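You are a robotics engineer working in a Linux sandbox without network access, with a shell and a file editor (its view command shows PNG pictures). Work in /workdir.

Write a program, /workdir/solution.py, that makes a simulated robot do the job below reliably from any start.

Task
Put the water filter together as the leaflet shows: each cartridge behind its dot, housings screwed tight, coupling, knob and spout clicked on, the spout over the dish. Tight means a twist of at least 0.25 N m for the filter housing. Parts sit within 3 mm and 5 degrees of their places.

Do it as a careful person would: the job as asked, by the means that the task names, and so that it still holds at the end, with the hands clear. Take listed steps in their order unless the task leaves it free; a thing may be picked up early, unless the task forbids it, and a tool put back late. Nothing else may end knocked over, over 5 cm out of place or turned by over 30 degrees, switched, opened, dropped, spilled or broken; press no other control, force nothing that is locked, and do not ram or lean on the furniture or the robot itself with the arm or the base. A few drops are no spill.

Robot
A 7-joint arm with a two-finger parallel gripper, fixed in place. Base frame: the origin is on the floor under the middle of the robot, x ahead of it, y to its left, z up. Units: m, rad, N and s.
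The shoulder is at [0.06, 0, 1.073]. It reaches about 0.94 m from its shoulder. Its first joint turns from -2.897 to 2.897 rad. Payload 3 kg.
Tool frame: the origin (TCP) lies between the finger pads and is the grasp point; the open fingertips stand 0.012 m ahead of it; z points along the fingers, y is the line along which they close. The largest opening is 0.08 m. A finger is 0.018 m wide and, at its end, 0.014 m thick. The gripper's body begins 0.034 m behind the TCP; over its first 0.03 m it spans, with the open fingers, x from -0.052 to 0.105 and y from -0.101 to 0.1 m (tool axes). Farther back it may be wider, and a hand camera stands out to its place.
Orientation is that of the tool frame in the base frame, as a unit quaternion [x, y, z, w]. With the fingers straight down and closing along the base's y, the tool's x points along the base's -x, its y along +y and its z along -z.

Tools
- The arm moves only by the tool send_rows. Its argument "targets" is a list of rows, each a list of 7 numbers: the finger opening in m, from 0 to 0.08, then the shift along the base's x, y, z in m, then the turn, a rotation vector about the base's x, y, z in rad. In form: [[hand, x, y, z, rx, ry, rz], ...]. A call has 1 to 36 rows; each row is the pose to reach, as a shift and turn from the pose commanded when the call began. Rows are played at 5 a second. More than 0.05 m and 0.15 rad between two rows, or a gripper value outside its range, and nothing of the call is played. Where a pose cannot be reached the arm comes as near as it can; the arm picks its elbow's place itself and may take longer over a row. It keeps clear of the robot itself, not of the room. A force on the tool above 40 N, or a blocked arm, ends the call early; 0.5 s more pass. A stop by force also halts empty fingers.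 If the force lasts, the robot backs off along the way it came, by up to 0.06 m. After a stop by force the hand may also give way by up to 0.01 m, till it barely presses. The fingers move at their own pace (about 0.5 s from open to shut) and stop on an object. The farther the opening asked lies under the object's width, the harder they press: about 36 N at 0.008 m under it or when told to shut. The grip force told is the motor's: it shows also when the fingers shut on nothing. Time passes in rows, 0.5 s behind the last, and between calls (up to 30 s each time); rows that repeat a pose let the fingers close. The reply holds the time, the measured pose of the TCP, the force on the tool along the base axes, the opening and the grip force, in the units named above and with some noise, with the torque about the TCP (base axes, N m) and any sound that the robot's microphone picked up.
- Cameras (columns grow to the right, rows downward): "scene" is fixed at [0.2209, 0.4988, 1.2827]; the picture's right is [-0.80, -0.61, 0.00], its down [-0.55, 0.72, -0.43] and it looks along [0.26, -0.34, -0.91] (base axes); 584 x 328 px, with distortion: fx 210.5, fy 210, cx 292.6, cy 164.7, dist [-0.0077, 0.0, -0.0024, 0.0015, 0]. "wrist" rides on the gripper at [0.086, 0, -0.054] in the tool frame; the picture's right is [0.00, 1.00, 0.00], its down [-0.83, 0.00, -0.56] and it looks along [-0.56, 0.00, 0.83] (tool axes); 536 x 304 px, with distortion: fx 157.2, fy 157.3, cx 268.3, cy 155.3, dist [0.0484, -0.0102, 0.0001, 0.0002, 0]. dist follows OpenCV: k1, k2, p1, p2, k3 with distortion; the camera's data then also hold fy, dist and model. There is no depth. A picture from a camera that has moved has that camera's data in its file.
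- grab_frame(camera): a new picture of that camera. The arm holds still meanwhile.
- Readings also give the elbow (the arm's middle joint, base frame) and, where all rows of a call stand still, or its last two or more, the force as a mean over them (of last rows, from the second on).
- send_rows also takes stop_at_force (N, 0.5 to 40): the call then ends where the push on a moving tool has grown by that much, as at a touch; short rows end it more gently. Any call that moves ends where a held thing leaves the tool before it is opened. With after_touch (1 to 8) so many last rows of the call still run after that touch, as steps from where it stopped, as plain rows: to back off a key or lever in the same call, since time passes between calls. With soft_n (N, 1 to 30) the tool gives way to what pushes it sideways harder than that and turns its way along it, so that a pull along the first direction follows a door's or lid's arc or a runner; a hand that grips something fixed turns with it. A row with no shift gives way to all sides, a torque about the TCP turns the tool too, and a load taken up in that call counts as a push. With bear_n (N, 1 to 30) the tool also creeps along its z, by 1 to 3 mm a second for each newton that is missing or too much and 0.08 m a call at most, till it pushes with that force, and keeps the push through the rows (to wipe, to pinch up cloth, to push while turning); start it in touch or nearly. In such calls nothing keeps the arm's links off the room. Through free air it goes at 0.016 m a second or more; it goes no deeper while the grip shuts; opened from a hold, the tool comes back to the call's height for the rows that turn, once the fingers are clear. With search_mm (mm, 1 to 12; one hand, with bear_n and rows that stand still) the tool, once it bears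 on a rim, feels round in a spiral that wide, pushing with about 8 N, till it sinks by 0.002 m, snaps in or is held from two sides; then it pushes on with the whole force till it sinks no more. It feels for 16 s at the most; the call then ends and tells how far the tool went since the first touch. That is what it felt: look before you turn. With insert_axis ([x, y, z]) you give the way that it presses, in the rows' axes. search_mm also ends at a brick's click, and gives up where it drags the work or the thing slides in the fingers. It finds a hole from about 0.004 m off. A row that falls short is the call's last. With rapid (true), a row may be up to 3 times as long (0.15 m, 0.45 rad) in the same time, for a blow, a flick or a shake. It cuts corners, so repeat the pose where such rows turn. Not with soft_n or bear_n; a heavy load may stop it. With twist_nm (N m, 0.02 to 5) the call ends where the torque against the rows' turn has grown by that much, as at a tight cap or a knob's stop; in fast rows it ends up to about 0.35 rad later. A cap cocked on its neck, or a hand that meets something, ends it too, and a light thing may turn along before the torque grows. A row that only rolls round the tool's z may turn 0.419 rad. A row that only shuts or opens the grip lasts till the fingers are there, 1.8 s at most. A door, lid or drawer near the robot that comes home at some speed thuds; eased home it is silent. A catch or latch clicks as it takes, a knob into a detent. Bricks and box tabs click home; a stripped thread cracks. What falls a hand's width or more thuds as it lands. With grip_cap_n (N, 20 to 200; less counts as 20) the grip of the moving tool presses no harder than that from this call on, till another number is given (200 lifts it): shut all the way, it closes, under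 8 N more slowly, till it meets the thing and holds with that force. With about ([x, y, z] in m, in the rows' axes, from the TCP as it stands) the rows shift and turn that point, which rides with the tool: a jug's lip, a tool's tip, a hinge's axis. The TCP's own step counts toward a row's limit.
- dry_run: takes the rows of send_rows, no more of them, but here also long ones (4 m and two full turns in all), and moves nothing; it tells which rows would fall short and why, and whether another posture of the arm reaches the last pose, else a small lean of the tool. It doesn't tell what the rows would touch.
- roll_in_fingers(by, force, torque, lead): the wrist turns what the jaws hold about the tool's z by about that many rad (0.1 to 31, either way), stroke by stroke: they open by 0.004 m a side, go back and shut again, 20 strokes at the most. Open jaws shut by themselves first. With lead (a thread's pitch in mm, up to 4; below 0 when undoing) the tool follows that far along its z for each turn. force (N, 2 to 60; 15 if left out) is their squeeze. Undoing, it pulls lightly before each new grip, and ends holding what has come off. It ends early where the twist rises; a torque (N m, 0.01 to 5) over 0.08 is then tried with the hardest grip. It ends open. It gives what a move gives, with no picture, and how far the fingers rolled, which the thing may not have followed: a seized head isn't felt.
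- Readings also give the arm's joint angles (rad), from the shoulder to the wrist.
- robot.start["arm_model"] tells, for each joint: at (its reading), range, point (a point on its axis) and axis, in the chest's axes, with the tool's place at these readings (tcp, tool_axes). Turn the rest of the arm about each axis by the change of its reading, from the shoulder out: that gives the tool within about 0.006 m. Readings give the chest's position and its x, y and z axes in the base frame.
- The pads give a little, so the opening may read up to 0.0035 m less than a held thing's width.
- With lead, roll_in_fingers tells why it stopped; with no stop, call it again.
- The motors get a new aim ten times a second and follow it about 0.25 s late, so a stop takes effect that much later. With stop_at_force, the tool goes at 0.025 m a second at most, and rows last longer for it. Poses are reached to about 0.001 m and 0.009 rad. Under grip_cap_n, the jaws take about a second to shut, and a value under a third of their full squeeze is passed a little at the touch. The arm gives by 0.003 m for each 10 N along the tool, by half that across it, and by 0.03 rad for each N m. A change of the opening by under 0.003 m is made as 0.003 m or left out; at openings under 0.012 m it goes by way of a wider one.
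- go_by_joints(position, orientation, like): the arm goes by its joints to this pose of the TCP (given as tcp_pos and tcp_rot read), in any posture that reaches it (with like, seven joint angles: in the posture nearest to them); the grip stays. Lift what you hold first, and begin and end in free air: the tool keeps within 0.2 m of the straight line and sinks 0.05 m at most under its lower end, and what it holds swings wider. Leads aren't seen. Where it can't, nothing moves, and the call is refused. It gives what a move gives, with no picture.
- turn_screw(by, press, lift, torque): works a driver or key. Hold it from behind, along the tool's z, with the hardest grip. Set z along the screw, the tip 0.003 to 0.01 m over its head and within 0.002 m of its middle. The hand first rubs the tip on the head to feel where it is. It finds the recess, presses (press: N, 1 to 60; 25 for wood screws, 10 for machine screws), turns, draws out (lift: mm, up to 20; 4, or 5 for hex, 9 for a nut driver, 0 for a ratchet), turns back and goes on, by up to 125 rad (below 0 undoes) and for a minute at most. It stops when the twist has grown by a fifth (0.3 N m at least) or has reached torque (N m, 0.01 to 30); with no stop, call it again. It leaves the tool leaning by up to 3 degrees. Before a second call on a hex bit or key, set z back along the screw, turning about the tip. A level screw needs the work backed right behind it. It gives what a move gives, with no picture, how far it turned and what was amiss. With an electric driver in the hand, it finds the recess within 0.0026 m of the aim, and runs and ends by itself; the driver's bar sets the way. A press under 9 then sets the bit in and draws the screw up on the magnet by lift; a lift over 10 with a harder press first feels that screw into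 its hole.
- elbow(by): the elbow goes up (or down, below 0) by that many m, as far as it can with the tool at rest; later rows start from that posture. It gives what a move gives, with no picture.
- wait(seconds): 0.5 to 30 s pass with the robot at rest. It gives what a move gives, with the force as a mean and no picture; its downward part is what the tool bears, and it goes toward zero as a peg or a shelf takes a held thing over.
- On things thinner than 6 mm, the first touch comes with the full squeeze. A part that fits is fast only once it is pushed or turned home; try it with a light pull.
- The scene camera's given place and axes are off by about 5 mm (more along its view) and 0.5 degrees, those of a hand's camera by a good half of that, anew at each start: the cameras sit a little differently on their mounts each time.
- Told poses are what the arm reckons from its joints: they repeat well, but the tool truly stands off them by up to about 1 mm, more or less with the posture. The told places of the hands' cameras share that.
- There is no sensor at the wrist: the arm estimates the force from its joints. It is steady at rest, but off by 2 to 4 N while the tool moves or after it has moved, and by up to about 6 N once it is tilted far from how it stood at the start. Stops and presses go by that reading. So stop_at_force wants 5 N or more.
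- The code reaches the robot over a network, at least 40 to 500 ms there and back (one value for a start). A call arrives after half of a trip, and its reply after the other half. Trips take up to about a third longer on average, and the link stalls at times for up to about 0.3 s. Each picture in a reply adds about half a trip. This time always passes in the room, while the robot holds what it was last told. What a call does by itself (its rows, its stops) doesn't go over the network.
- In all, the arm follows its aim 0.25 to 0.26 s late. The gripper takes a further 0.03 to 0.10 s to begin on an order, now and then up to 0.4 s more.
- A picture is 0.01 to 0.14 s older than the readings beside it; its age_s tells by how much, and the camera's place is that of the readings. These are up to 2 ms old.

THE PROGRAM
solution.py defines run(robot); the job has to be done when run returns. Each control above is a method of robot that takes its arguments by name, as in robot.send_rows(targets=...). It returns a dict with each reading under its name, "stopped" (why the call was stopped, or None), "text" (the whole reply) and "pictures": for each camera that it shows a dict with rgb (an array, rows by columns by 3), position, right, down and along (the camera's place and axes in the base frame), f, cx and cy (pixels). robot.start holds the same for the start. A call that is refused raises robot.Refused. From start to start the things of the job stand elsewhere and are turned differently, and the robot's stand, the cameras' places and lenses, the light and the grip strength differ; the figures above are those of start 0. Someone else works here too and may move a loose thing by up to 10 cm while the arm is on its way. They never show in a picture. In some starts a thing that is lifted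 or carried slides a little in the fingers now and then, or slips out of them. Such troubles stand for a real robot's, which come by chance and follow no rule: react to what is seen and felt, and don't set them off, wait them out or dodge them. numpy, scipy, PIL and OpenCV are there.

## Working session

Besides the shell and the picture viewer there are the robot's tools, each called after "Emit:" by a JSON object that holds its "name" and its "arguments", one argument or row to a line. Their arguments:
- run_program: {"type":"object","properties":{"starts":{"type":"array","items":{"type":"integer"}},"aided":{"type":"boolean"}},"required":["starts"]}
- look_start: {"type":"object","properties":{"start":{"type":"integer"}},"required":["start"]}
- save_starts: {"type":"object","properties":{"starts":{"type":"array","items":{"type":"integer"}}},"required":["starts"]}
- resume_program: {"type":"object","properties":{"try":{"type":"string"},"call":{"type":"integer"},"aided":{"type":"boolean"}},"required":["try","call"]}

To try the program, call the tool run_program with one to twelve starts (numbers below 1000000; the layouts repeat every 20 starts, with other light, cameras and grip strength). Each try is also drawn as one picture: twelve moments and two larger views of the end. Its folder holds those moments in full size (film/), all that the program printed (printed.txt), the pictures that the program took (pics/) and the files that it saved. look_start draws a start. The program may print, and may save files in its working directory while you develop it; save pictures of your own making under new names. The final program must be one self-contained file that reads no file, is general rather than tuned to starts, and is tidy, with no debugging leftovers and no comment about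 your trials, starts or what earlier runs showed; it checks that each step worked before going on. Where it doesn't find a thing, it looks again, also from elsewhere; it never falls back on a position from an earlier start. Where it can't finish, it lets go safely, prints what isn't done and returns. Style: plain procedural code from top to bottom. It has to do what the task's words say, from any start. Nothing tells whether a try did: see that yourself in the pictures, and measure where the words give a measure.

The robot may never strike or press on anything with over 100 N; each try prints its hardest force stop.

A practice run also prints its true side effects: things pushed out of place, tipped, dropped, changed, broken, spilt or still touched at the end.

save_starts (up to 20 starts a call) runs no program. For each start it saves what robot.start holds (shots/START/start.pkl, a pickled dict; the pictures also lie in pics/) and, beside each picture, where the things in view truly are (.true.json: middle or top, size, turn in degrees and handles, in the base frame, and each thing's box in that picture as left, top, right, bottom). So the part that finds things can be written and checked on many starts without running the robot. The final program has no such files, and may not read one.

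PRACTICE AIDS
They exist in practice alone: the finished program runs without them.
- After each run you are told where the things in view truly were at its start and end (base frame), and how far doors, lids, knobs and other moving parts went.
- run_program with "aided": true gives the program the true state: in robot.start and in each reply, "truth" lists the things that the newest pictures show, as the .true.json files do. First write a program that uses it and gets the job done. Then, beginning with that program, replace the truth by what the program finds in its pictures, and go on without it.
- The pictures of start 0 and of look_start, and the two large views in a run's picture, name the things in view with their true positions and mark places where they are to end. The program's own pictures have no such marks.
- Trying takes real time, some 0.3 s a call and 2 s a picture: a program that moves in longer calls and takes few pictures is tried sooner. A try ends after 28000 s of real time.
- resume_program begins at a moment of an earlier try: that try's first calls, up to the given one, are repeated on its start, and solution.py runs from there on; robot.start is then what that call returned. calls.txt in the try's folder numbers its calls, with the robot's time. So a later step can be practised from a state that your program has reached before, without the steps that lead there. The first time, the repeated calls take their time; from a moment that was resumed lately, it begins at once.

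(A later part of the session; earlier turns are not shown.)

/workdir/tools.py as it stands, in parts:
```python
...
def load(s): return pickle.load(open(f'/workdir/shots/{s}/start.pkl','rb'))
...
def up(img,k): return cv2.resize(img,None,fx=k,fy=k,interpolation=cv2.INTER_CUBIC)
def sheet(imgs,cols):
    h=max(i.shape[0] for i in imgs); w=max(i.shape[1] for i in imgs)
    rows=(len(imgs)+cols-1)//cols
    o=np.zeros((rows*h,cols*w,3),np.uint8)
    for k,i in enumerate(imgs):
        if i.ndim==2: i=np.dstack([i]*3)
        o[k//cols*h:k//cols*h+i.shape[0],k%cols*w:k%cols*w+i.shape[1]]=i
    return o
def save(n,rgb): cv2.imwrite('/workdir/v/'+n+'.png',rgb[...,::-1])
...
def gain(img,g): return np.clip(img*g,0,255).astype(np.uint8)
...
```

```bash
cd /workdir; cat src/z_dev.py exp1.py; cat lg.sh; cat tools.py dv.py
```

```text
import pickle, time
DEV = {"n": 0, "truth": None, "t0": time.time()}
def fmt(x):
    if isinstance(x, np.ndarray): return str(np.round(x, 4).tolist())
    if isinstance(x, (float, np.floating)): return "%.4g" % x
    return str(x)
def debug(*a): print("   ", *[fmt(x) for x in a])
KNOWN = ("clock", "tcp_", "wrist_force", "torque", "width", "gripper_force", "joint", "elbow", "chest")
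class Spy:
    def __init__(s, robot): s.r = robot; s.start = robot.start; s.Refused = robot.Refused; s.calls = 0; DEV["truth"] = robot.start.get("truth")
    def __getattr__(s, name):
        def call(**kw):
            r = getattr(s.r, name)(**kw); s.calls += 1
            if r.get("truth"): DEV["truth"] = r["truth"]
            if name == "grab_frame":
                p = dict(r["pictures"][kw["camera"]]); p["rgb"] = cv2.imencode(".png", p["rgb"])[1]
                pickle.dump(dict(p=p, width=HAND.get("width"), world=WORLD, err=CAMERA["error"], held=HAND.get("held"), truth=r.get("truth"), at=CAMERA["at"], axes=CAMERA["axes"]), open("p%04d.pkl" % s.calls, "wb"))
                print("#%d look" % s.calls)
            elif "tcp_pos" in r:
                extra = " | ".join(l for l in r["text"].split("\n") if not l.startswith(KNOWN))
                print("#%d %s %s t%.0f p%s F%s T%s w%s q%s %s" % (s.calls, name[:5], {k: v for k, v in kw.items() if k not in ("targets", "position", "orientation", "like")} or "", r["clock"], r["tcp_pos"], r["wrist_force"], r["torque"], r["width"], np.round(r["joint angles"], 1).tolist() if name != "send_rows" else "", extra))
            return r
        return call
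NAMES = {"water filter base": "base", "housing seal": "seal", "sediment cartridge": "sediment", "carbon cartridge": "carbon", "ceramic cartridge": "ceramic", "cartridge cap": "cap", "drip dish": "dish", "drip grille": "grille", "filter housing": "housing", "inlet coupling": "coupling"}
def world_from_truth(T):
    n = {}
    for t in T:
        k = NAMES.get(t["name"])
        if not k: continue
        pos = np.array([*t["centre"][:2], t["foot_top_z"][0]]); rot = np.eye(3)
        if k == "base":
            rot = turn(UP * math.radians(t["yaw"] + 90)); pos = pos + rot @ [0.0325, 0.015, 0]
        if k == "dish":
            R = turn(UP * math.radians(t["yaw"]))
            WORLD["knob"] = make_thing("knob", pos + R @ [0.0785, -0.135, 0])
            WORLD["spout"] = make_thing("spout", pos + R @ [0.119, -0.06, 0.001], R @ turn([0, -0.055, 0]))
        if k in ("seal", "cap", "housing"):
            n[k] = n.get(k, 0) + 1; WORLD["%s %d" % (k, n[k])] = make_thing(k, pos)
        else: WORLD[k] = make_thing(k, pos, rot)

GRIP = {"dish": (20, 56), "grille": (14, 48), "knob": (17, 31), "coupling": (17, 20), "seal": (12, 54), "cap": (15, 28),
        "sediment": (80, 36), "carbon": (80, 36), "ceramic": (80, 36), "housing": (124, 35)}
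YAWS = np.arange(24) * math.pi / 12
def pick(robot, name, yaws=YAWS, close=0.0, touch=False):
    print("== pick", name)
    thing = WORLD[name]; h, w = np.array(GRIP[thing["kind"]]) * MM; op = min(0.08, w + 0.018)
    cloud = cloud_without(name)
    rots = np.array([tool_down(y) for y in yaws]); goals = np.tile(thing["pos"] + h * UP, (len(rots), 1))
    rise = max(0.03, cloud_of(thing)[:, 2].max() + 0.022 - goals[0, 2])
    plan = plan_visit(goals, rots, np.zeros(len(rots)), rise, op, cloud)
    debug("plan", plan["cost"], np.degrees(yaws[plan["choice"]]), plan["offset"], plan["final"], plan["joints"])
    HAND["opening"] = op; set_fingers(robot, op)
    arrive(robot, plan, cloud); debug("q", HAND["q"])
    v = look(robot); t, sh = locate([v], thing, others_than(name)); debug("found", (t["pos"] - thing["pos"]) * 1e3, sh)
    move(robot, t["pos"] + (h + 0.01) * UP, plan["rot"], pace=0.01, rest=1)
    move(robot, t["pos"] + h * UP, plan["rot"], pace=0.004, rest=2, stop_at_force=8)
    set_fingers(robot, close)
    v = look(robot)
    held = make_thing(thing["kind"], (t["pos"] - HAND["pos"]) @ HAND["rot"], HAND["rot"].T); HAND["held"] = held
    del WORLD[name]
    depart(robot, dict(plan, top=plan["top"] + UP * (h - 0.012)))
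    return held
def bring(robot, held, local, above):
    base = WORLD["base"]; target = place_in(base, local); cloud = cloud_without()
    rots = np.array([tool_down(y + yaw_of(base)) for y in YAWS]); goals = target - rots @ held["pos"]
    plan = plan_visit(goals, rots, 0.3 * wrap(YAWS) ** 2, above, HAND["width"] + 0.008, cloud, held)
    debug("plan", plan["cost"], np.degrees(YAWS[plan["choice"]]), plan["offset"], plan["final"], plan["joints"])
    arrive(robot, plan, cloud, held)
    for i in range(2):
        v = look(robot)
        t = make_thing(held["kind"], v["tcp"] + v["tool"] @ held["pos"], v["tool"] @ held["rot"])
        b, sh = locate([v], base, others_than("base") + [t], 0.004); debug("base", (b["pos"] - base["pos"]) * 1e3, np.degrees(yaw_of(b)), sh); WORLD["base"] = base = b
        t2, sh = fit_thing([v], t, others_than(), STANDING); debug("held", (t2["pos"] - t["pos"]) @ v["tool"] * 1e3, sh)
        d = (place_in(base, local) - t2["pos"]); debug("miss", d * 1e3)
        glide(robot, d * [1, 1, 0], rest=2)
    return plan, d[2]
def drop(robot, name, held, local, plan):
    look(robot)
    set_fingers(robot, HAND["width"] + 0.012); HAND["held"] = None
    WORLD[name] = make_thing(held["kind"], place_in(WORLD["base"], local))
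    glide(robot, UP * 0.02, pace=0.01); v = look(robot)
    t, sh = fit_thing([v], WORLD[name], others_than(name), np.eye(6)[:, :3] * 0.01); debug("placed", (t["pos"] - WORLD[name]["pos"]) * 1e3, sh)
    depart(robot, plan)
def fitin(robot, name, local, above, push=0, **kw):
    held = pick(robot, name, **kw); print("== place", name)
    plan, dz = bring(robot, held, local, above); z0 = HAND["pos"][2] + dz; debug("expect z", z0)
    glide(robot, UP * (dz - 0.003), pace=0.003, rest=2, stop_at_force=6); debug("left", (HAND["pos"][2] - z0) * 1e3)
    if push:
        for i in range(3):
            play(robot, np.zeros((8, 6)), bear_n=push * (i + 1) / 3); debug("left", (HAND["pos"][2] - z0) * 1e3)
        for i in range(3):
            glide(robot, UP * 0.003, rest=2); debug("left", (HAND["pos"][2] - z0) * 1e3)
    drop(robot, name, held, local, plan)
def run(robot):
    robot = Spy(robot); learn_arm(robot.start); learn_camera(robot.start); note(robot.start); HAND["opening"] = 0.08
    world_from_truth(robot.start["truth"])
    CAMERA["error"] = np.r_[np.array([-1.1, -1.8, 5.7]) * MM, np.radians([-0.29, 0.29, 0.09])]
    fitin(robot, "dish", SEAT, 0.012)
    fitin(robot, "knob", STEM, 0.018, 28)
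    fitin(robot, "coupling", NIPPLE, 0.018, 28)
    fitin(robot, "grille", SEAT + UP * 0.014, 0.01)
    fitin(robot, "seal 2", NECKS[1], 0.022, yaws=np.radians([-2.0]), close=0.05)
    fitin(robot, "carbon", NECKS[1], 0.022)
    fitin(robot, "cap 2", NECKS[1] + UP * 0.09, 0.018, 15)
#!/bin/bash
# usage: lg.sh run from to
f=$(ls -d runs/$1*)/printed.txt
sed -n "${2:-1},${3:-9999}p" $f | sed -E 's/ \| stops so far[^|]*//; s/ q stops so far.*//; s/ q mean force: \[[^]]*\]//; s/ T\[[^]]*\]//; s/send_ //; s/the commanded pose is now the measured one//; s/\(the readings are from after the stop\)//' | grep -v ' look$' | cut -c1-${W:-210}
import pickle, json, numpy as np, cv2, glob
def load(s): return pickle.load(open(f'/workdir/shots/{s}/start.pkl','rb'))
def truth(s):
    out=[]
    for c in ('scene','wrist'):
        for t in json.load(open(f'/workdir/shots/{s}/pics/000_{c}.true.json'))['things']:
            if not any(o['name']==t['name'] and o['centre']==t['centre'] for o in out): out.append(t)
    return out
def up(img,k): return cv2.resize(img,None,fx=k,fy=k,interpolation=cv2.INTER_CUBIC)
def sheet(imgs,cols):
    h=max(i.shape[0] for i in imgs); w=max(i.shape[1] for i in imgs)
    rows=(len(imgs)+cols-1)//cols
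    o=np.zeros((rows*h,cols*w,3),np.uint8)
    for k,i in enumerate(imgs):
        if i.ndim==2: i=np.dstack([i]*3)
        o[k//cols*h:k//cols*h+i.shape[0],k%cols*w:k%cols*w+i.shape[1]]=i
    return o
def save(n,rgb): cv2.imwrite('/workdir/v/'+n+'.png',rgb[...,::-1])
def K(p): return np.array([[p['f'],0,p['cx']],[0,p.get('fy',p['f']),p['cy']],[0,0,1.]])
def Rc(p): return np.array([p['right'],p['down'],p['along']],float)
def ray(p,uv):
    n=cv2.undistortPoints(np.array(uv,float).reshape(-1,1,2),K(p),np.array(p['dist'],float)).reshape(-1,2)
    return np.c_[n,np.ones(len(n))]@Rc(p)
def hit(p,uv,z):
    d=ray(p,uv); o=np.array(p['position'])
    return o+d*((z-o[2])/d[:,2])[:,None]
def proj(p,X):
    c=(np.asarray(X,float).reshape(-1,3)-p['position'])@Rc(p).T
    x=c[:,0]/c[:,2]; y=c[:,1]/c[:,2]; r=x*x+y*y; k1,k2,p1,p2,k3=p['dist']
    g=1+r*(k1+r*(k2+r*k3))
    return np.c_[(x*g+2*p1*x*y+p2*(r+2*x*x))*p['f']+p['cx'],(y*g+p1*(r+2*y*y)+2*p2*x*y)*p.get('fy',p['f'])+p['cy']]
def tri(obs):
    A=np.zeros((3,3)); b=np.zeros(3)
    for p,uv in obs:
        d=ray(p,[uv])[0]; d/=np.linalg.norm(d); M=np.eye(3)-np.outer(d,d); A+=M; b+=M@p['position']
    return np.linalg.solve(A,b)
def rect(p,o,ex,ey,w,h):
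    u,v=np.meshgrid(np.arange(w),np.arange(h))
    X=np.array(o)+u[...,None]*np.array(ex)+v[...,None]*np.array(ey)
    m=proj(p,X.reshape(-1,3)).reshape(h,w,2).astype(np.float32)
    return cv2.remap(p['rgb'],m[...,0],m[...,1],cv2.INTER_CUBIC)
def pics(run): return [pickle.load(open(f,'rb')) for f in sorted(glob.glob(f'/workdir/runs/{run}*/s*.pkl'))]
def frame(x,y,deg):
    a=np.radians(deg); return np.array([x,y,0.]),np.array([np.cos(a),np.sin(a),0]),np.array([-np.sin(a),np.cos(a),0])
def grid(img,x0,y0,dx,dy,step,lab):
    img=np.ascontiguousarray(img); h,w=img.shape[:2]; o=img.copy()
    for v in np.arange(-400,1100,step):
        c=(v-x0)/dx; r=(v-y0)/dy
        if 0<=c<w:
            cv2.line(o,(int(round(c)),0),(int(round(c)),h),(255,255,0),1)
            if v%lab==0: cv2.putText(img,str(v),(int(c)+2,10),0,0.35,(255,255,255));cv2.putText(o,str(v),(int(c)+2,10),0,0.35,(255,255,255))
        if 0<=r<h:
            cv2.line(o,(0,int(round(r))),(w,int(round(r))),(255,255,0),1)
            if v%lab==0: cv2.putText(img,str(v),(2,int(r)-2),0,0.35,(255,255,255));cv2.putText(o,str(v),(2,int(r)-2),0,0.35,(255,255,255))
    return cv2.addWeighted(img,0.8,o,0.2,0)
def gain(img,g): return np.clip(img*g,0,255).astype(np.uint8)
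def topv(p,F,z,X1,X0,Y1,Y0,res=0.25,g=1.4):
    o,ex,ey=F; w=int((Y1-Y0)/res); h=int((X1-X0)/res)
    return grid(gain(rect(p,o+ex*X1/1e3+ey*Y1/1e3+[0,0,z],-ey*res/1e3,-ex*res/1e3,w,h),g),Y1,X1,-res,-res,10,20)
def sidev(p,F,Y,X0,X1,Z1,Z0,res=0.25,g=1.4):
    o,ex,ey=F; w=int((X1-X0)/res); h=int((Z1-Z0)/res)
    return grid(gain(rect(p,o+ex*X1/1e3+ey*Y/1e3+[0,0,Z1/1e3],-ex*res/1e3,np.array([0,0,-res/1e3]),w,h),g),X1,Z1,-res,-res,10,20)
from tools import *
import tools
for f in ('a_arm','b_shapes','c_vision'): exec(open(f'/workdir/src/{f}.py').read())
def overlay(view,things,k=3,g=1.3,pad=12,rgb=None,full=False):
    im=gain(up(view['image'] if rgb is None else rgb,k),g); allp=[]
    for t in things:
        pts,px,nn=seen_edges(aim_view(view),t,[o for o in things if o is not t]); allp.append(px)
        for u in px: cv2.circle(im,(int(round((u[0]+.5)*k-.5)),int(round((u[1]+.5)*k-.5))),0 if k<3 else 1,(0,255,0),-1)
    uv=np.vstack(allp)
    if len(uv) and not full:
        lo=np.maximum((uv.min(0)-pad)*k,0).astype(int); hi=((uv.max(0)+pad)*k).astype(int); im=im[lo[1]:hi[1],lo[0]:hi[0]]
    return np.ascontiguousarray(im[::-1,::-1])
```

```bash
cd /workdir; ./lg.sh 006 100 330; ls runs runs/006*
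```

```text
    travel 0 False
#58 go_by  t104 p[0.4463, -0.0872, 0.9273] F[-2.5, 0.5, -0.2] w0.0377 q[-0.2, -0.2, 0.0, 2.7, 0.0, 0.6, 1.9] 
#59  t107 p[0.4462, -0.0872, 0.7735] F[-0.6, 3.1, -1.6] w0.0377 q 
#60  t108 p[0.4706, -0.1121, 0.774] F[-2.3, -0.1, -3.3] w0.0377
    q [-0.176, 0.346, -0.065, 2.608, 0.122, 0.19, 1.737]
    found [1.6938, 0.8593, 0.0] 0.9701
#62  t111 p[0.4731, -0.1116, 0.7512] F[-1.4, 1.7, -1.9] w0.0377 q 
#63 {'stop_at_force': 8} t113 p[0.4729, -0.11, 0.7409] F[-2.4, -0.7, -0.2] w0.0377
#64  t114 p[0.4726, -0.1107, 0.7411] F[-2.8, 0.9, -2.4] w0.0181
#66  t117 p[0.4721, -0.1108, 0.7738] F[-1.2, 0.8, -3.8] w0.0181 q 
#67  t118 p[0.4482, -0.086, 0.7743] F[-0.4, 0.7, -1.6] w0.0181 q 
#68  t120 p[0.4478, -0.0863, 0.9318] F[-1.7, 1.8, -2.9] w0.0181 q 
== place coupling
    plan 0.6592 330 [0.0, 0.0, 0.0] [0.5954, 0.4993, 0.0, 2.314, 0.0001, 0.3285, 1.0466] [0.5954, 0.103, -0.0, 2.3359, 0.0, 0.7027, 1.0466]
    travel 0 False
#69 go_by  t123 p[0.4862, 0.2869, 0.933] F[-2.4, 0.0, -1.8] w0.0181 q[0.6, 0.1, 0.0, 2.3, -0.0, 0.7, 1.0] 
#70  t127 p[0.4847, 0.2899, 0.7849] F[-1.2, 1.1, -2.4] w0.0181
    base [1.2196, -0.6896, 0.0] 3.851 0.6798
    held [-0.7299, 1.3903, 0.0058] 1
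    miss [1.1616, -3.0733, -17.7257]
#72  t129 p[0.4859, 0.2868, 0.7849] F[-2.1, 1.0, -2.5] w0.0181
    base [0.0136, 0.0843, 0.0] 3.825 0.6854
    held [-0.6508, 1.3836, 0.0054] 0.95
    miss [0.2996, -0.2182, -17.7328]
#74  t131 p[0.4859, 0.2868, 0.7849] F[-2.0, 0.9, -2.4] w0.0181
    expect z 0.7672
#75 {'stop_at_force': 6} t133 p[0.486, 0.2882, 0.7772] F[-0.8, 4.5, -0.3] w0.0181 q stopped in row 5: the force on the tool changed by as much as was asked; the commanded pose now lies on the row's line, as far
    left 10.03
#76 {'bear_n': 9.333333333333334} t136 p[0.4861, 0.2882, 0.7721] F[-6.1, 4.0, 9.2] w0.0181
    left 4.933
#77 {'bear_n': 18.666666666666668} t138 p[0.4861, 0.2882, 0.7669] F[-8.0, 1.8, 18.0] w0.0181 | heard: snap
    left -0.2672
#78 {'bear_n': 28.0} t141 p[0.4861, 0.2882, 0.7669] F[-10.9, -0.2, 27.8] w0.0181
    left -0.2672
#79  t142 p[0.4861, 0.2882, 0.7669] F[-9.6, 0.9, 23.2] w0.0181
    left -0.2672
#80  t144 p[0.4861, 0.2882, 0.7669] F[-7.4, 2.4, 15.9] w0.0181
    left -0.2672
#81  t145 p[0.4861, 0.2882, 0.7669] F[-5.1, 3.9, 8.6] w0.0181
    left -0.2672
#83  t148 p[0.4859, 0.2883, 0.7669] F[-2.8, 0.7, -1.3] w0.0302
#84  t150 p[0.4864, 0.2861, 0.7834] F[-1.6, 1.4, -0.9] w0.0302 q 
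    placed [1.4387, 1.2552, -0.3437] 0.9545
#86  t151 p[0.4864, 0.286, 0.7852] F[-2.0, 1.1, -2.4] w0.0302 q 
#87  t153 p[0.4858, 0.286, 0.9318] F[-1.1, 1.6, -1.9] w0.0302 q 
== pick grille
    plan 4.507 75 [-0.0, -0.035, 0.0] [-0.6408, 0.4117, 0.0001, 2.6536, 0.0002, 0.0764, -1.9501] [-0.7065, -0.1218, -0.0005, 2.6369, -0.0001, 0.6266, -2.0161]
#88  t155 p[0.4859, 0.2861, 0.932] F[-1.2, 1.6, -1.9] w0.0662
    travel 0.02 False
#89 go_by  t160 p[0.3819, -0.2748, 0.9272] F[-1.0, 0.3, -2.1] w0.0662 q[-0.6, -0.1, -0.1, 2.6, -0.0, 0.6, -2.0] 
#90  t163 p[0.3823, -0.2754, 0.7759] F[-2.1, 1.6, -1.5] w0.0662 q 
#91  t165 p[0.3817, -0.2395, 0.7762] F[-2.1, 1.0, -2.5] w0.0662
    q [-0.623, 0.304, -0.012, 2.688, 0.016, 0.148, -1.958]
    found [-0.0958, 1.9132, 0.0] 0.6944
#93  t167 p[0.3819, -0.2384, 0.7555] F[-1.7, 0.7, -1.4] w0.0662 q 
#94 {'stop_at_force': 8} t169 p[0.3819, -0.238, 0.7464] F[-1.2, 2.4, -0.6] w0.0662
#95  t171 p[0.3819, -0.238, 0.7464] F[-1.2, 2.4, -0.5] w0.0463
#97  t173 p[0.382, -0.2379, 0.7759] F[-1.9, 0.9, -2.6] w0.0463 q 
#98  t174 p[0.3818, -0.2729, 0.7761] F[-2.0, 1.8, -0.6] w0.0463 q 
#99  t176 p[0.3816, -0.273, 0.9285] F[-2.8, 2.4, -1.6] w0.0463 q 
== place grille
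    plan 0.7848 330 [0.0, 0.0, 0.0] [0.0349, 0.3453, 0.0001, 2.7629, 0.0002, 0.0335, 0.4915] [0.035, -0.2847, -0.0, 2.8093, 0.0, 0.6171, 0.4916]
    travel 0.13 False
#100 go_by  t181 p[0.4278, 0.0129, 0.927] F[-2.5, 2.1, -2.8] w0.0463 q[0.0, -0.3, 0.0, 2.8, 0.0, 0.6, 0.5] 
#101  t184 p[0.4273, 0.0134, 0.7643] F[-2.5, 0.5, -0.9] w0.0463
    base [0.6934, 0.3481, 0.0] 4.568 0.6555
    held [0.2988, 0.6524, -0.001] 0.2941
    miss [3.0278, -1.6535, -10.063]
#103  t186 p[0.4304, 0.0114, 0.7643] F[-2.5, 0.6, -1.3] w0.0463
    base [-0.5543, -0.3594, 0.0] 4.211 0.7607
    held [0.4339, 0.8489, -0.0013] 0.3654
    miss [-1.504, 0.2782, -9.7647]
#105  t188 p[0.4291, 0.0115, 0.7644] F[-1.1, 0.1, -1.6] w0.0463
    expect z 0.7546
#106 {'stop_at_force': 6} t190 p[0.4293, 0.0114, 0.7598] F[-4.4, 2.3, 0.7] w0.0463 q stopped in row 4: the force on the tool changed by as much as was asked; the commanded pose now lies on the row's line, as fa
    left 5.165
#108  t192 p[0.4293, 0.0114, 0.7598] F[-3.4, 2.4, -2.2] w0.0583
#109  t194 p[0.4291, 0.0112, 0.779] F[-2.3, 1.5, -3.5] w0.0583 q 
    placed [-3.5393, 2.4668, 4.0882] 0.7778
#111  t195 p[0.4292, 0.0113, 0.779] F[-2.2, 1.6, -3.4] w0.0583
#112  t197 p[0.429, 0.0113, 0.9284] F[-3.5, 3.0, -1.8] w0.0583 q 
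== pick seal 2
    plan 1.008 -2 [0.0, 0.0, 0.0] [1.1062, 0.576, 0.0, 2.2638, 0.0001, 0.3019, 1.1409] [1.1062, 0.1348, -0.0, 2.3086, 0.0, 0.6983, 1.141]
#113  t199 p[0.4291, 0.0112, 0.9279] F[-3.7, 2.6, -1.4] w0.0723
    travel 0 False
#114 go_by  t202 p[0.2932, 0.4674, 0.9272] F[-1.3, 0.8, -3.1] w0.0723 q[1.0, 0.1, 0.1, 2.3, -0.0, 0.7, 1.2] 
#115  t205 p[0.2948, 0.4667, 0.7738] F[-0.2, 0.0, -2.0] w0.0723
    q [1.08, 0.496, 0.019, 2.29, -0.023, 0.356, 1.155]
    found [-1.4056, 2.316, 0.0] 0.7396
#117  t207 p[0.2924, 0.4694, 0.7538] F[-1.1, 2.7, -2.1] w0.0723 q 
#118 {'stop_at_force': 8} t209 p[0.2929, 0.469, 0.7446] F[-2.8, -0.7, -1.6] w0.0723
#119  t212 p[0.2929, 0.469, 0.7447] F[-1.6, 0.9, -1.8] w0.05
#121  t214 p[0.2923, 0.4685, 0.7734] F[-0.8, 2.8, -0.2] w0.0499 q 
#122  t216 p[0.2933, 0.4688, 0.9273] F[-2.6, 1.0, -2.7] w0.0499 q 
== place seal 2
    plan 0.2746 0 [0.0, 0.0, 0.0] [0.3491, 0.4358, 0.0, 2.4752, 0.0001, 0.2307, 0.2753] [0.3491, -0.0148, -0.0, 2.5048, 0.0, 0.6517, 0.2754]
    travel 0 False
#123 go_by  t218 p[0.4962, 0.1587, 0.928] F[0.4, 2.1, -1.7] w0.0499 q[0.6, -0.0, -0.3, 2.5, -0.0, 0.7, 0.3] 
#124  t221 p[0.4965, 0.159, 0.7845] F[-1.6, -0.1, -2.5] w0.0499
    base [-0.2151, -0.1112, 0.0] 3.638 0.6979
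    held [-0.3206, -1.4444, -0.0034] 0.2727
    miss [-0.622, 1.1484, -21.6938]
#126  t224 p[0.4959, 0.16, 0.7845] F[-2.5, -0.2, -2.8] w0.0499
    base [0.353, -0.0086, 0.0] 3.659 0.6098
    held [0.2141, -0.695, -0.0027] 0.3333
    miss [0.6896, -0.3939, -22.0329]
#128  t226 p[0.4966, 0.1601, 0.7846] F[-1.9, 1.6, -2.5] w0.0499
    expect z 0.7626
#129 {'stop_at_force': 6} t229 p[0.496, 0.1601, 0.7626] F[-2.7, 0.6, -1.2] w0.0499 q stopped in row 10: the force on the tool changed by as much as was asked; the commanded pose now lies on the row's line, as f
    left 0.03293
#131  t231 p[0.496, 0.1601, 0.7626] F[-2.1, 0.8, -1.7] w0.0619
#132  t232 p[0.4962, 0.1596, 0.7821] F[-1.2, 0.7, -1.7] w0.0619 q 
    placed [1.8222, 0.2368, -4.064] 0.2941
#134  t234 p[0.4962, 0.1599, 0.7851] F[-1.4, 2.0, -1.3] w0.0619 q 
#135  t236 p[0.4964, 0.1594, 0.9281] F[-2.6, 0.6, -2.1] w0.0619 q 
== pick carbon
    plan 2.536 0 [0.0, 0.0, 0.0] [1.0445, 0.6341, 0.0, 1.8985, 0.0, 0.6091, 1.0443] [1.0445, 0.4075, 0.0, 1.8989, 0.0, 0.8353, 1.0443]
#136  t238 p[0.4965, 0.1595, 0.9279] F[-2.4, 0.7, -1.5] w0.0539
    travel 0 False
#137 go_by  t240 p[0.3755, 0.5447, 0.9273] F[-2.1, 0.8, -2.5] w0.0539 q[1.0, 0.4, 0.0, 1.9, -0.0, 0.8, 1.1] 
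#138  t242 p[0.3768, 0.544, 0.8474] F[-0.7, 1.6, -2.2] w0.0539
    q [1.025, 0.545, 0.019, 1.918, -0.005, 0.672, 1.045]
    found [0.1503, 2.3629, 0.0] 0.7333
#140  t245 p[0.3761, 0.5455, 0.8142] F[-1.6, 0.7, -2.1] w0.0539 q 
#141 {'stop_at_force': 8} t247 p[0.3764, 0.5466, 0.8038] F[-1.2, -0.4, -0.4] w0.0539
#142  t249 p[0.3763, 0.5466, 0.8039] F[-1.4, 1.2, -1.4] w0.0352
#144  t251 p[0.3757, 0.5461, 0.848] F[-0.9, 1.4, -1.7] w0.0352 q 
#145  t253 p[0.3763, 0.5463, 0.9954] F[-0.4, 1.1, -4.9] w0.0352 q 
== place carbon
    plan 2.438e-09 0 [0.0, 0.0, 0.0] [0.3498, 0.236, -0.0, 2.5168, 0.0001, 0.3888, 0.2857] [0.3498, -0.1363, -0.0001, 2.457, 0.0, 0.821, 0.2857]
    travel 0 False
#146 go_by  t256 p[0.4962, 0.1607, 0.9886] F[-2.5, 0.5, -3.4] w0.0352 q[0.3, -0.1, 0.0, 2.5, -0.0, 0.8, 0.3] 
#147  t260 p[0.4958, 0.1582, 0.852] F[-2.7, 0.2, -1.9] w0.0352
    base [-0.3805, -0.0183, 0.0] 3.619 0.6779
    held [-0.2319, 0.6121, 0.003] 0.4476
    miss [-0.7555, -0.2718, -22.1442]
#149  t262 p[0.4946, 0.1572, 0.8527] F[-1.1, 0.9, -1.2] w0.0352
    base [0.0239, -0.3693, 0.0] 3.626 0.6749
    held [-0.278, 0.5799, 0.0026] 0.4571
    miss [0.3325, 1.0734, -22.9332]
#151  t264 p[0.4948, 0.1584, 0.8523] F[-1.9, -0.8, -3.7] w0.0352
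    expect z 0.8294
#152 {'stop_at_force': 6} t267 p[0.4959, 0.1583, 0.8295] F[-1.1, 0.5, -1.8] w0.0352 q stopped in row 10: the force on the tool changed by as much as was asked; the commanded pose now lies on the row's line, as 
    left 0.1332
#154  t269 p[0.4959, 0.1585, 0.8294] F[0.1, 2.4, -2.9] w0.0471
#155  t271 p[0.4953, 0.1584, 0.8496] F[-2.2, 1.1, -2.8] w0.0472 q 
    placed [4.7056, 1.2808, -2.204] 0.064
#157  t272 p[0.4954, 0.1584, 0.852] F[-1.3, 0.4, -1.8] w0.0472 q 
#158  t274 p[0.4953, 0.1588, 0.9893] F[-2.2, 0.6, -3.7] w0.0472 q 
== pick cap 2
    plan 1.3 0 [-0.0, -0.08, 0.0] [-0.6276, 0.4103, -0.2318, 2.7721, -1.2474, -0.0969, 0.4051] [-1.5412, -0.4407, 0.8431, 2.8164, 0.5187, 0.6977, -1.1608]
#159  t277 p[0.4953, 0.1588, 0.9888] F[-2.3, 0.4, -3.8] w0.0472
    travel 0 False
#160 go_by  t281 p[0.3122, -0.2539, 0.927] F[-1.5, 2.2, -2.5] w0.0472 q[-1.5, -0.4, 0.8, 2.8, 0.5, 0.7, -1.1] 
#161  t283 p[0.3174, -0.2605, 0.8088] F[0.6, -0.1, 0.4] w0.045
    q [-1.59, 0.18, 0.665, 2.801, -0.545, 0.211, -0.389]
    found [-2.0446, 0.3857, 0.0] 0.7344
#163  t285 p[0.3202, -0.2525, 0.8089] F[-0.4, -1.6, 6.7] w0.0572
#164 {'stop_at_force': 8} t287 p[0.3202, -0.2524, 0.8091] F[-1.0, 0.6, 3.9] w0.0454
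#165  t288 p[0.3204, -0.2521, 0.8093] F[-1.7, 0.6, 9.0] w0.035
#167  t290 p[0.3203, -0.252, 0.8092] F[-1.9, 0.4, 8.9] w0.035
#168  t292 p[0.3193, -0.3316, 0.808] F[-2.4, 0.9, -1.7] w0.0351
#169  t294 p[0.3194, -0.331, 0.9304] F[-1.6, 1.4, -4.8] w0.0351
== place cap 2
    plan 9.838e-10 0 [0.0, 0.0, 0.0] [0.1717, -0.0109, -0.0001, 2.5178, 0.0, 0.6348, 0.1081] [0.1717, -0.16, -0.0001, 2.4561, 0.0, 0.8456, 0.1081]
    travel 0.39 True
#170 go_by  t297 p[0.4266, -0.2783, 1.0183] F[-1.0, 1.2, -3.2] w0.035 q[-0.9, -0.2, 0.3, 2.4, 0.1, 0.9, -0.7] stops so far: 2, the hardest at 56 N
#171 go_by  t300 p[0.5141, 0.0791, 0.9983] F[-1.2, 1.1, -3.9] w0.035 q[0.2, -0.2, 0.0, 2.5, 0.0, 0.8, 0.1] stops so far: 2, the hardest at 56 N
#172  t302 p[0.5141, 0.0787, 0.9405] F[-1.4, 1.2, -2.9] w0.035
    base [-0.4056, -0.2466, 0.0] 3.652 0.7
    held [-1.2126, -0.4033, 0.0042] 0.07692
    miss [-2.2129, 0.5408, -17.4003]
#174  t304 p[0.5128, 0.0788, 0.9402] F[-1.2, 1.1, -3.4] w0.035
    base [-0.0967, -0.0183, 0.0] 3.675 0.7
    held [-0.4166, -0.1588, 0.0014] 0.1231
    miss [-0.027, 0.1626, -17.3009]
#176  t306 p[0.5128, 0.0788, 0.9402] F[-1.2, 1.1, -3.4] w0.035
    expect z 0.9229
#177 {'stop_at_force': 6} t309 p[0.5126, 0.0794, 0.9201] F[-0.9, 1.7, -1.0] w0.0349
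    left -2.799
#178 {'bear_n': 5.0} t311 p[0.5123, 0.0792, 0.8999] F[-1.1, -0.2, -2.8] w0.0349
    left -23
#179 {'bear_n': 10.0} t314 p[0.5126, 0.0793, 0.8612] F[-1.1, 0.9, -3.2] w0.0349
    left -61.7
#180 {'bear_n': 15.0} t316 p[0.5139, 0.0793, 0.8386] F[-5.8, 0.2, 14.7] w0.0348
    left -84.3
#181  t318 p[0.5139, 0.0794, 0.8386] F[-2.1, 2.1, 4.2] w0.0348
    left -84.3
#182  t319 p[0.5127, 0.0788, 0.8379] F[-0.4, -1.5, -1.7] w0.0348
    left -85
#183  t321 p[0.5128, 0.0788, 0.841] F[-1.4, 0.0, -2.6] w0.0348
    left -81.9
#185  t323 p[0.5129, 0.0788, 0.8411] F[-1.5, 0.0, -2.0] w0.0467
#186  t325 p[0.513, 0.079, 0.8607] F[-1.9, 1.1, -3.0] w0.0467
    placed [0.1863, 0.8443, -0.128] 0.2553
#188  t328 p[0.5128, 0.0792, 0.9409] F[-1.1, 0.4, -2.3] w0.0467
#189  t330 p[0.5126, 0.0792, 0.9981] F[-1.5, 1.4, -1.8] w0.0467
runs:
002_start1
003_start0
004_start0
005_start0
006_start0

runs/006_start0:
calls.txt
film
film.png
p0005.pkl
p0009.pkl
p0015.pkl
p0017.pkl
p0020.pkl
p0023.pkl
p0030.pkl
p0034.pkl
p0040.pkl
p0042.pkl
p0051.pkl
p0054.pkl
p0061.pkl
p0065.pkl
p0071.pkl
p0073.pkl
p0082.pkl
p0085.pkl
p0092.pkl
p0096.pkl
p0102.pkl
p0104.pkl
p0107.pkl
p0110.pkl
p0116.pkl
p0120.pkl
p0125.pkl
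p0127.pkl
p0130.pkl
p0133.pkl
p0139.pkl
p0143.pkl
p0148.pkl
p0150.pkl
p0153.pkl
p0156.pkl
p0162.pkl
p0166.pkl
p0173.pkl
p0175.pkl
p0184.pkl
p0187.pkl
pics
printed.txt
solution.py
```

View /workdir/start0/pics/000_scene.png

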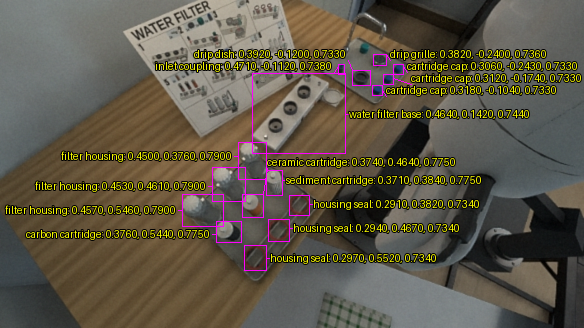

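```bash
cd /workdir; grep -n -E '^#(159|16[0-9]) ' runs/006_start0/printed.txt | cut -c1-700; ls runs/006_start0/film; tail -30 runs/006_start0/printed.txt | cut -c1-300
```

```text
275:#159 send_  t277 p[0.4953, 0.1588, 0.9888] F[-2.3, 0.4, -3.8] T[-0.08, -0.21, -0.08] w0.0472 q mean force: [-2.27, 0.49, -3.7]
277:#160 go_by  t281 p[0.3122, -0.2539, 0.927] F[-1.5, 2.2, -2.5] T[-0.12, -0.24, -0.05] w0.0472 q[-1.5, -0.4, 0.8, 2.8, 0.5, 0.7, -1.1] 
278:#161 send_  t283 p[0.3174, -0.2605, 0.8088] F[0.6, -0.1, 0.4] T[-0.01, -0.01, 0.0] w0.045 q stops so far: 1, the hardest at 53 N | stopped in row 8: the force on the tool passed its limit at 53 N (the readings are from after the stop); the commanded pose is now the measured one
280:#162 look
282:#163 send_  t285 p[0.3202, -0.2525, 0.8089] F[-0.4, -1.6, 6.7] T[0.12, -0.07, 0.02] w0.0572 q stops so far: 2, the hardest at 56 N | stopped in row 3: the force on the tool passed its limit at 56 N (the readings are from after the stop); the commanded pose is now the measured one
283:#164 send_ {'stop_at_force': 8} t287 p[0.3202, -0.2524, 0.8091] F[-1.0, 0.6, 3.9] T[-0.38, -0.24, -0.05] w0.0454 q stops so far: 2, the hardest at 56 N | stopped in row 3: the force on the tool changed by as much as was asked; the commanded pose now lies on the row's line, as far along as the tool got
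284:#165 send_  t288 p[0.3204, -0.2521, 0.8093] F[-1.7, 0.6, 9.0] T[0.01, -0.5, -0.07] w0.035 q mean force: [-0.8, 0.68, 7.58] | stops so far: 2, the hardest at 56 N
285:#166 look
286:#167 send_  t290 p[0.3203, -0.252, 0.8092] F[-1.9, 0.4, 8.9] T[-0.02, -0.46, -0.05] w0.035 q mean force: [-1.76, 0.45, 8.95] | stops so far: 2, the hardest at 56 N
287:#168 send_  t292 p[0.3193, -0.3316, 0.808] F[-2.4, 0.9, -1.7] T[-0.07, -0.34, 0.0] w0.0351 q stops so far: 2, the hardest at 56 N
288:#169 send_  t294 p[0.3194, -0.331, 0.9304] F[-1.6, 1.4, -4.8] T[-0.17, -0.19, -0.12] w0.0351 q stops so far: 2, the hardest at 56 N
00_0s.png
01_18s.png
02_41s.png
03_57s.png
04_84s.png
05_100s.png
06_127s.png
07_153s.png
08_194s.png
09_229s.png
10_285s.png
11_330s.png
    held [-1.2126, -0.4033, 0.0042] 0.07692
    miss [-2.2129, 0.5408, -17.4003]
#174 send_  t304 p[0.5128, 0.0788, 0.9402] F[-1.2, 1.1, -3.4] T[0.01, -0.17, -0.01] w0.035 q mean force: [-1.2, 1.11, -3.54] | stops so far: 2, the hardest at 56 N
#175 look
    base [-0.0967, -0.0183, 0.0] 3.675 0.7
    held [-0.4166, -0.1588, 0.0014] 0.1231
    miss [-0.027, 0.1626, -17.3009]
#176 send_  t306 p[0.5128, 0.0788, 0.9402] F[-1.2, 1.1, -3.4] T[-0.01, -0.17, -0.02] w0.035 q mean force: [-1.15, 1.06, -3.44] | stops so far: 2, the hardest at 56 N
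    expect z 0.9229
#177 send_ {'stop_at_force': 6} t309 p[0.5126, 0.0794, 0.9201] F[-0.9, 1.7, -1.0] T[-0.09, -0.11, -0.01] w0.0349 q mean force: [-0.89, 1.67, -1.32] | stops so far: 2, the hardest at 56 N
    left -2.799
#178 send_ {'bear_n': 5.0} t311 p[0.5123, 0.0792, 0.8999] F[-1.1, -0.2, -2.8] T[0.02, -0.06, 0.05] w0.0349 q mean force: [-1.16, 0.68, -2.36] | stops so far: 2, the hardest at 56 N
    left -23
#179 send_ {'bear_n': 10.0} t314 p[0.5126, 0.0793, 0.8612] F[-1.1, 0.9, -3.2] T[0.0, -0.14, -0.04] w0.0349 q mean force: [-1.11, 1.15, -2.72] | stops so far: 2, the hardest at 56 N
    left -61.7
#180 send_ {'bear_n': 15.0} t316 p[0.5139, 0.0793, 0.8386] F[-5.8, 0.2, 14.7] T[0.12, -0.09, -0.01] w0.0348 q mean force: [-3.63, 0.65, 6.97] | stops so far: 2, the hardest at 56 N
    left -84.3
#181 send_  t318 p[0.5139, 0.0794, 0.8386] F[-2.1, 2.1, 4.2] T[-0.05, -0.27, 0.0] w0.0348 q mean force: [-2.33, 1.99, 4.51] | stops so far: 2, the hardest at 56 N
    left -84.3
#182 send_  t319 p[0.5127, 0.0788, 0.8379] F[-0.4, -1.5, -1.7] T[0.2, 0.0, -0.1] w0.0348 q mean force: [-1.08, 0.05, -0.81] | stops so far: 2, the hardest at 56 N
    left -85
#183 send_  t321 p[0.5128, 0.0788, 0.841] F[-1.4, 0.0, -2.6] T[0.07, -0.2, -0.03] w0.0348 q mean force: [-1.53, 0.04, -2.56] | stops so far: 2, the hardest at 56 N
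    left -81.9
#184 look
#185 send_  t323 p[0.5129, 0.0788, 0.8411] F[-1.5, 0.0, -2.0] T[0.09, -0.23, -0.03] w0.0467 q mean force: [-1.48, -0.02, -2.24] | stops so far: 2, the hardest at 56 N
#186 send_  t325 p[0.513, 0.079, 0.8607] F[-1.9, 1.1, -3.0] T[-0.04, -0.18, -0.03] w0.0467 q stops so far: 2, the hardest at 56 N
#187 look
    placed [0.1863, 0.8443, -0.128] 0.2553
#188 send_  t328 p[0.5128, 0.0792, 0.9409] F[-1.1, 0.4, -2.3] T[0.08, -0.15, -0.02] w0.0467 q stops so far: 2, the hardest at 56 N
#189 send_  t330 p[0.5126, 0.0792, 0.9981] F[-1.5, 1.4, -1.8] T[-0.08, -0.14, -0.01] w0.0467 q stops so far: 2, the hardest at 56 N
```

View /workdir/runs/006_start0/film.png

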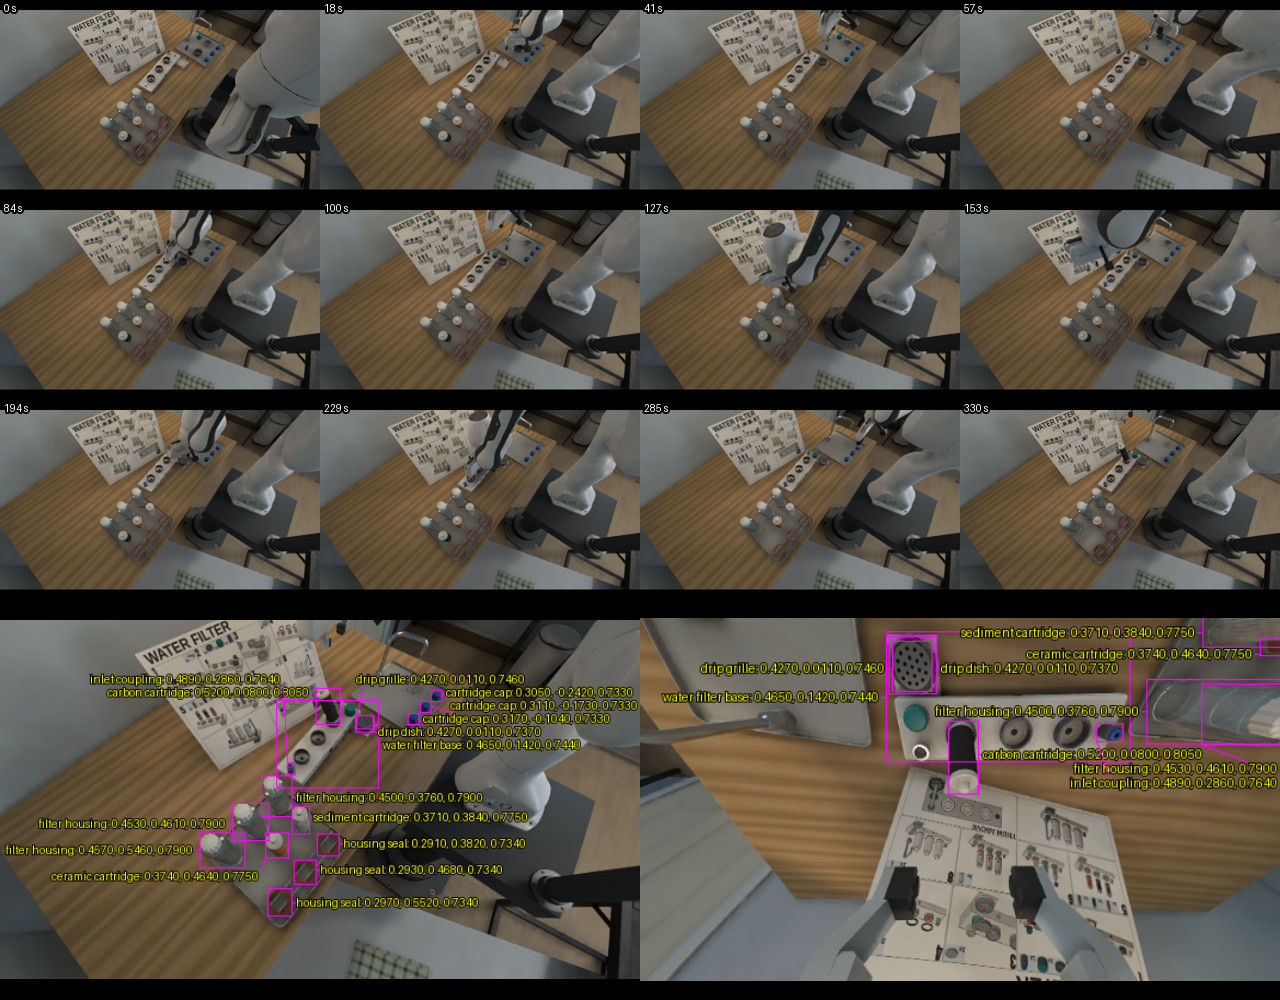

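```bash
cd /workdir; cat > pv.py <<'E'
from tools import *
import sys
def P(run,n):
    d=pickle.load(open(glob.glob(f'/workdir/runs/{run}*/p{n:04d}.pkl')[0],'rb')); d['p']['rgb']=cv2.imdecode(d['p']['rgb'],1); return d
def show(run,ns,k=1.2,cols=2,g=1.3,crop=None,name='a'):
    ims=[]
    for n in ns:
        im=P(run,n)['p']['rgb'][::-1,::-1]
        if crop: im=im[crop[1]:crop[3],crop[0]:crop[2]]
        im=gain(up(np.ascontiguousarray(im),k),g); cv2.putText(im,str(n),(4,16),0,0.6,(255,255,0),2); ims.append(im)
    save(name,sheet(ims,cols))
if __name__=='__main__':
    import os
    if os.path.exists('/workdir/v/a.png'): os.remove('/workdir/v/a.png')
    run=sys.argv[1]; ns=[int(x) for x in sys.argv[2].split(',')]
    kw=eval('dict(%s)'%(sys.argv[3] if len(sys.argv)>3 else ''))
    show(run,ns,**kw)
E
python3 pv.py 006 139,143,150,153,156,162,166,173 "k=1.6,cols=4,crop=(168,60,368,304)"
```

```text
(no output)
```

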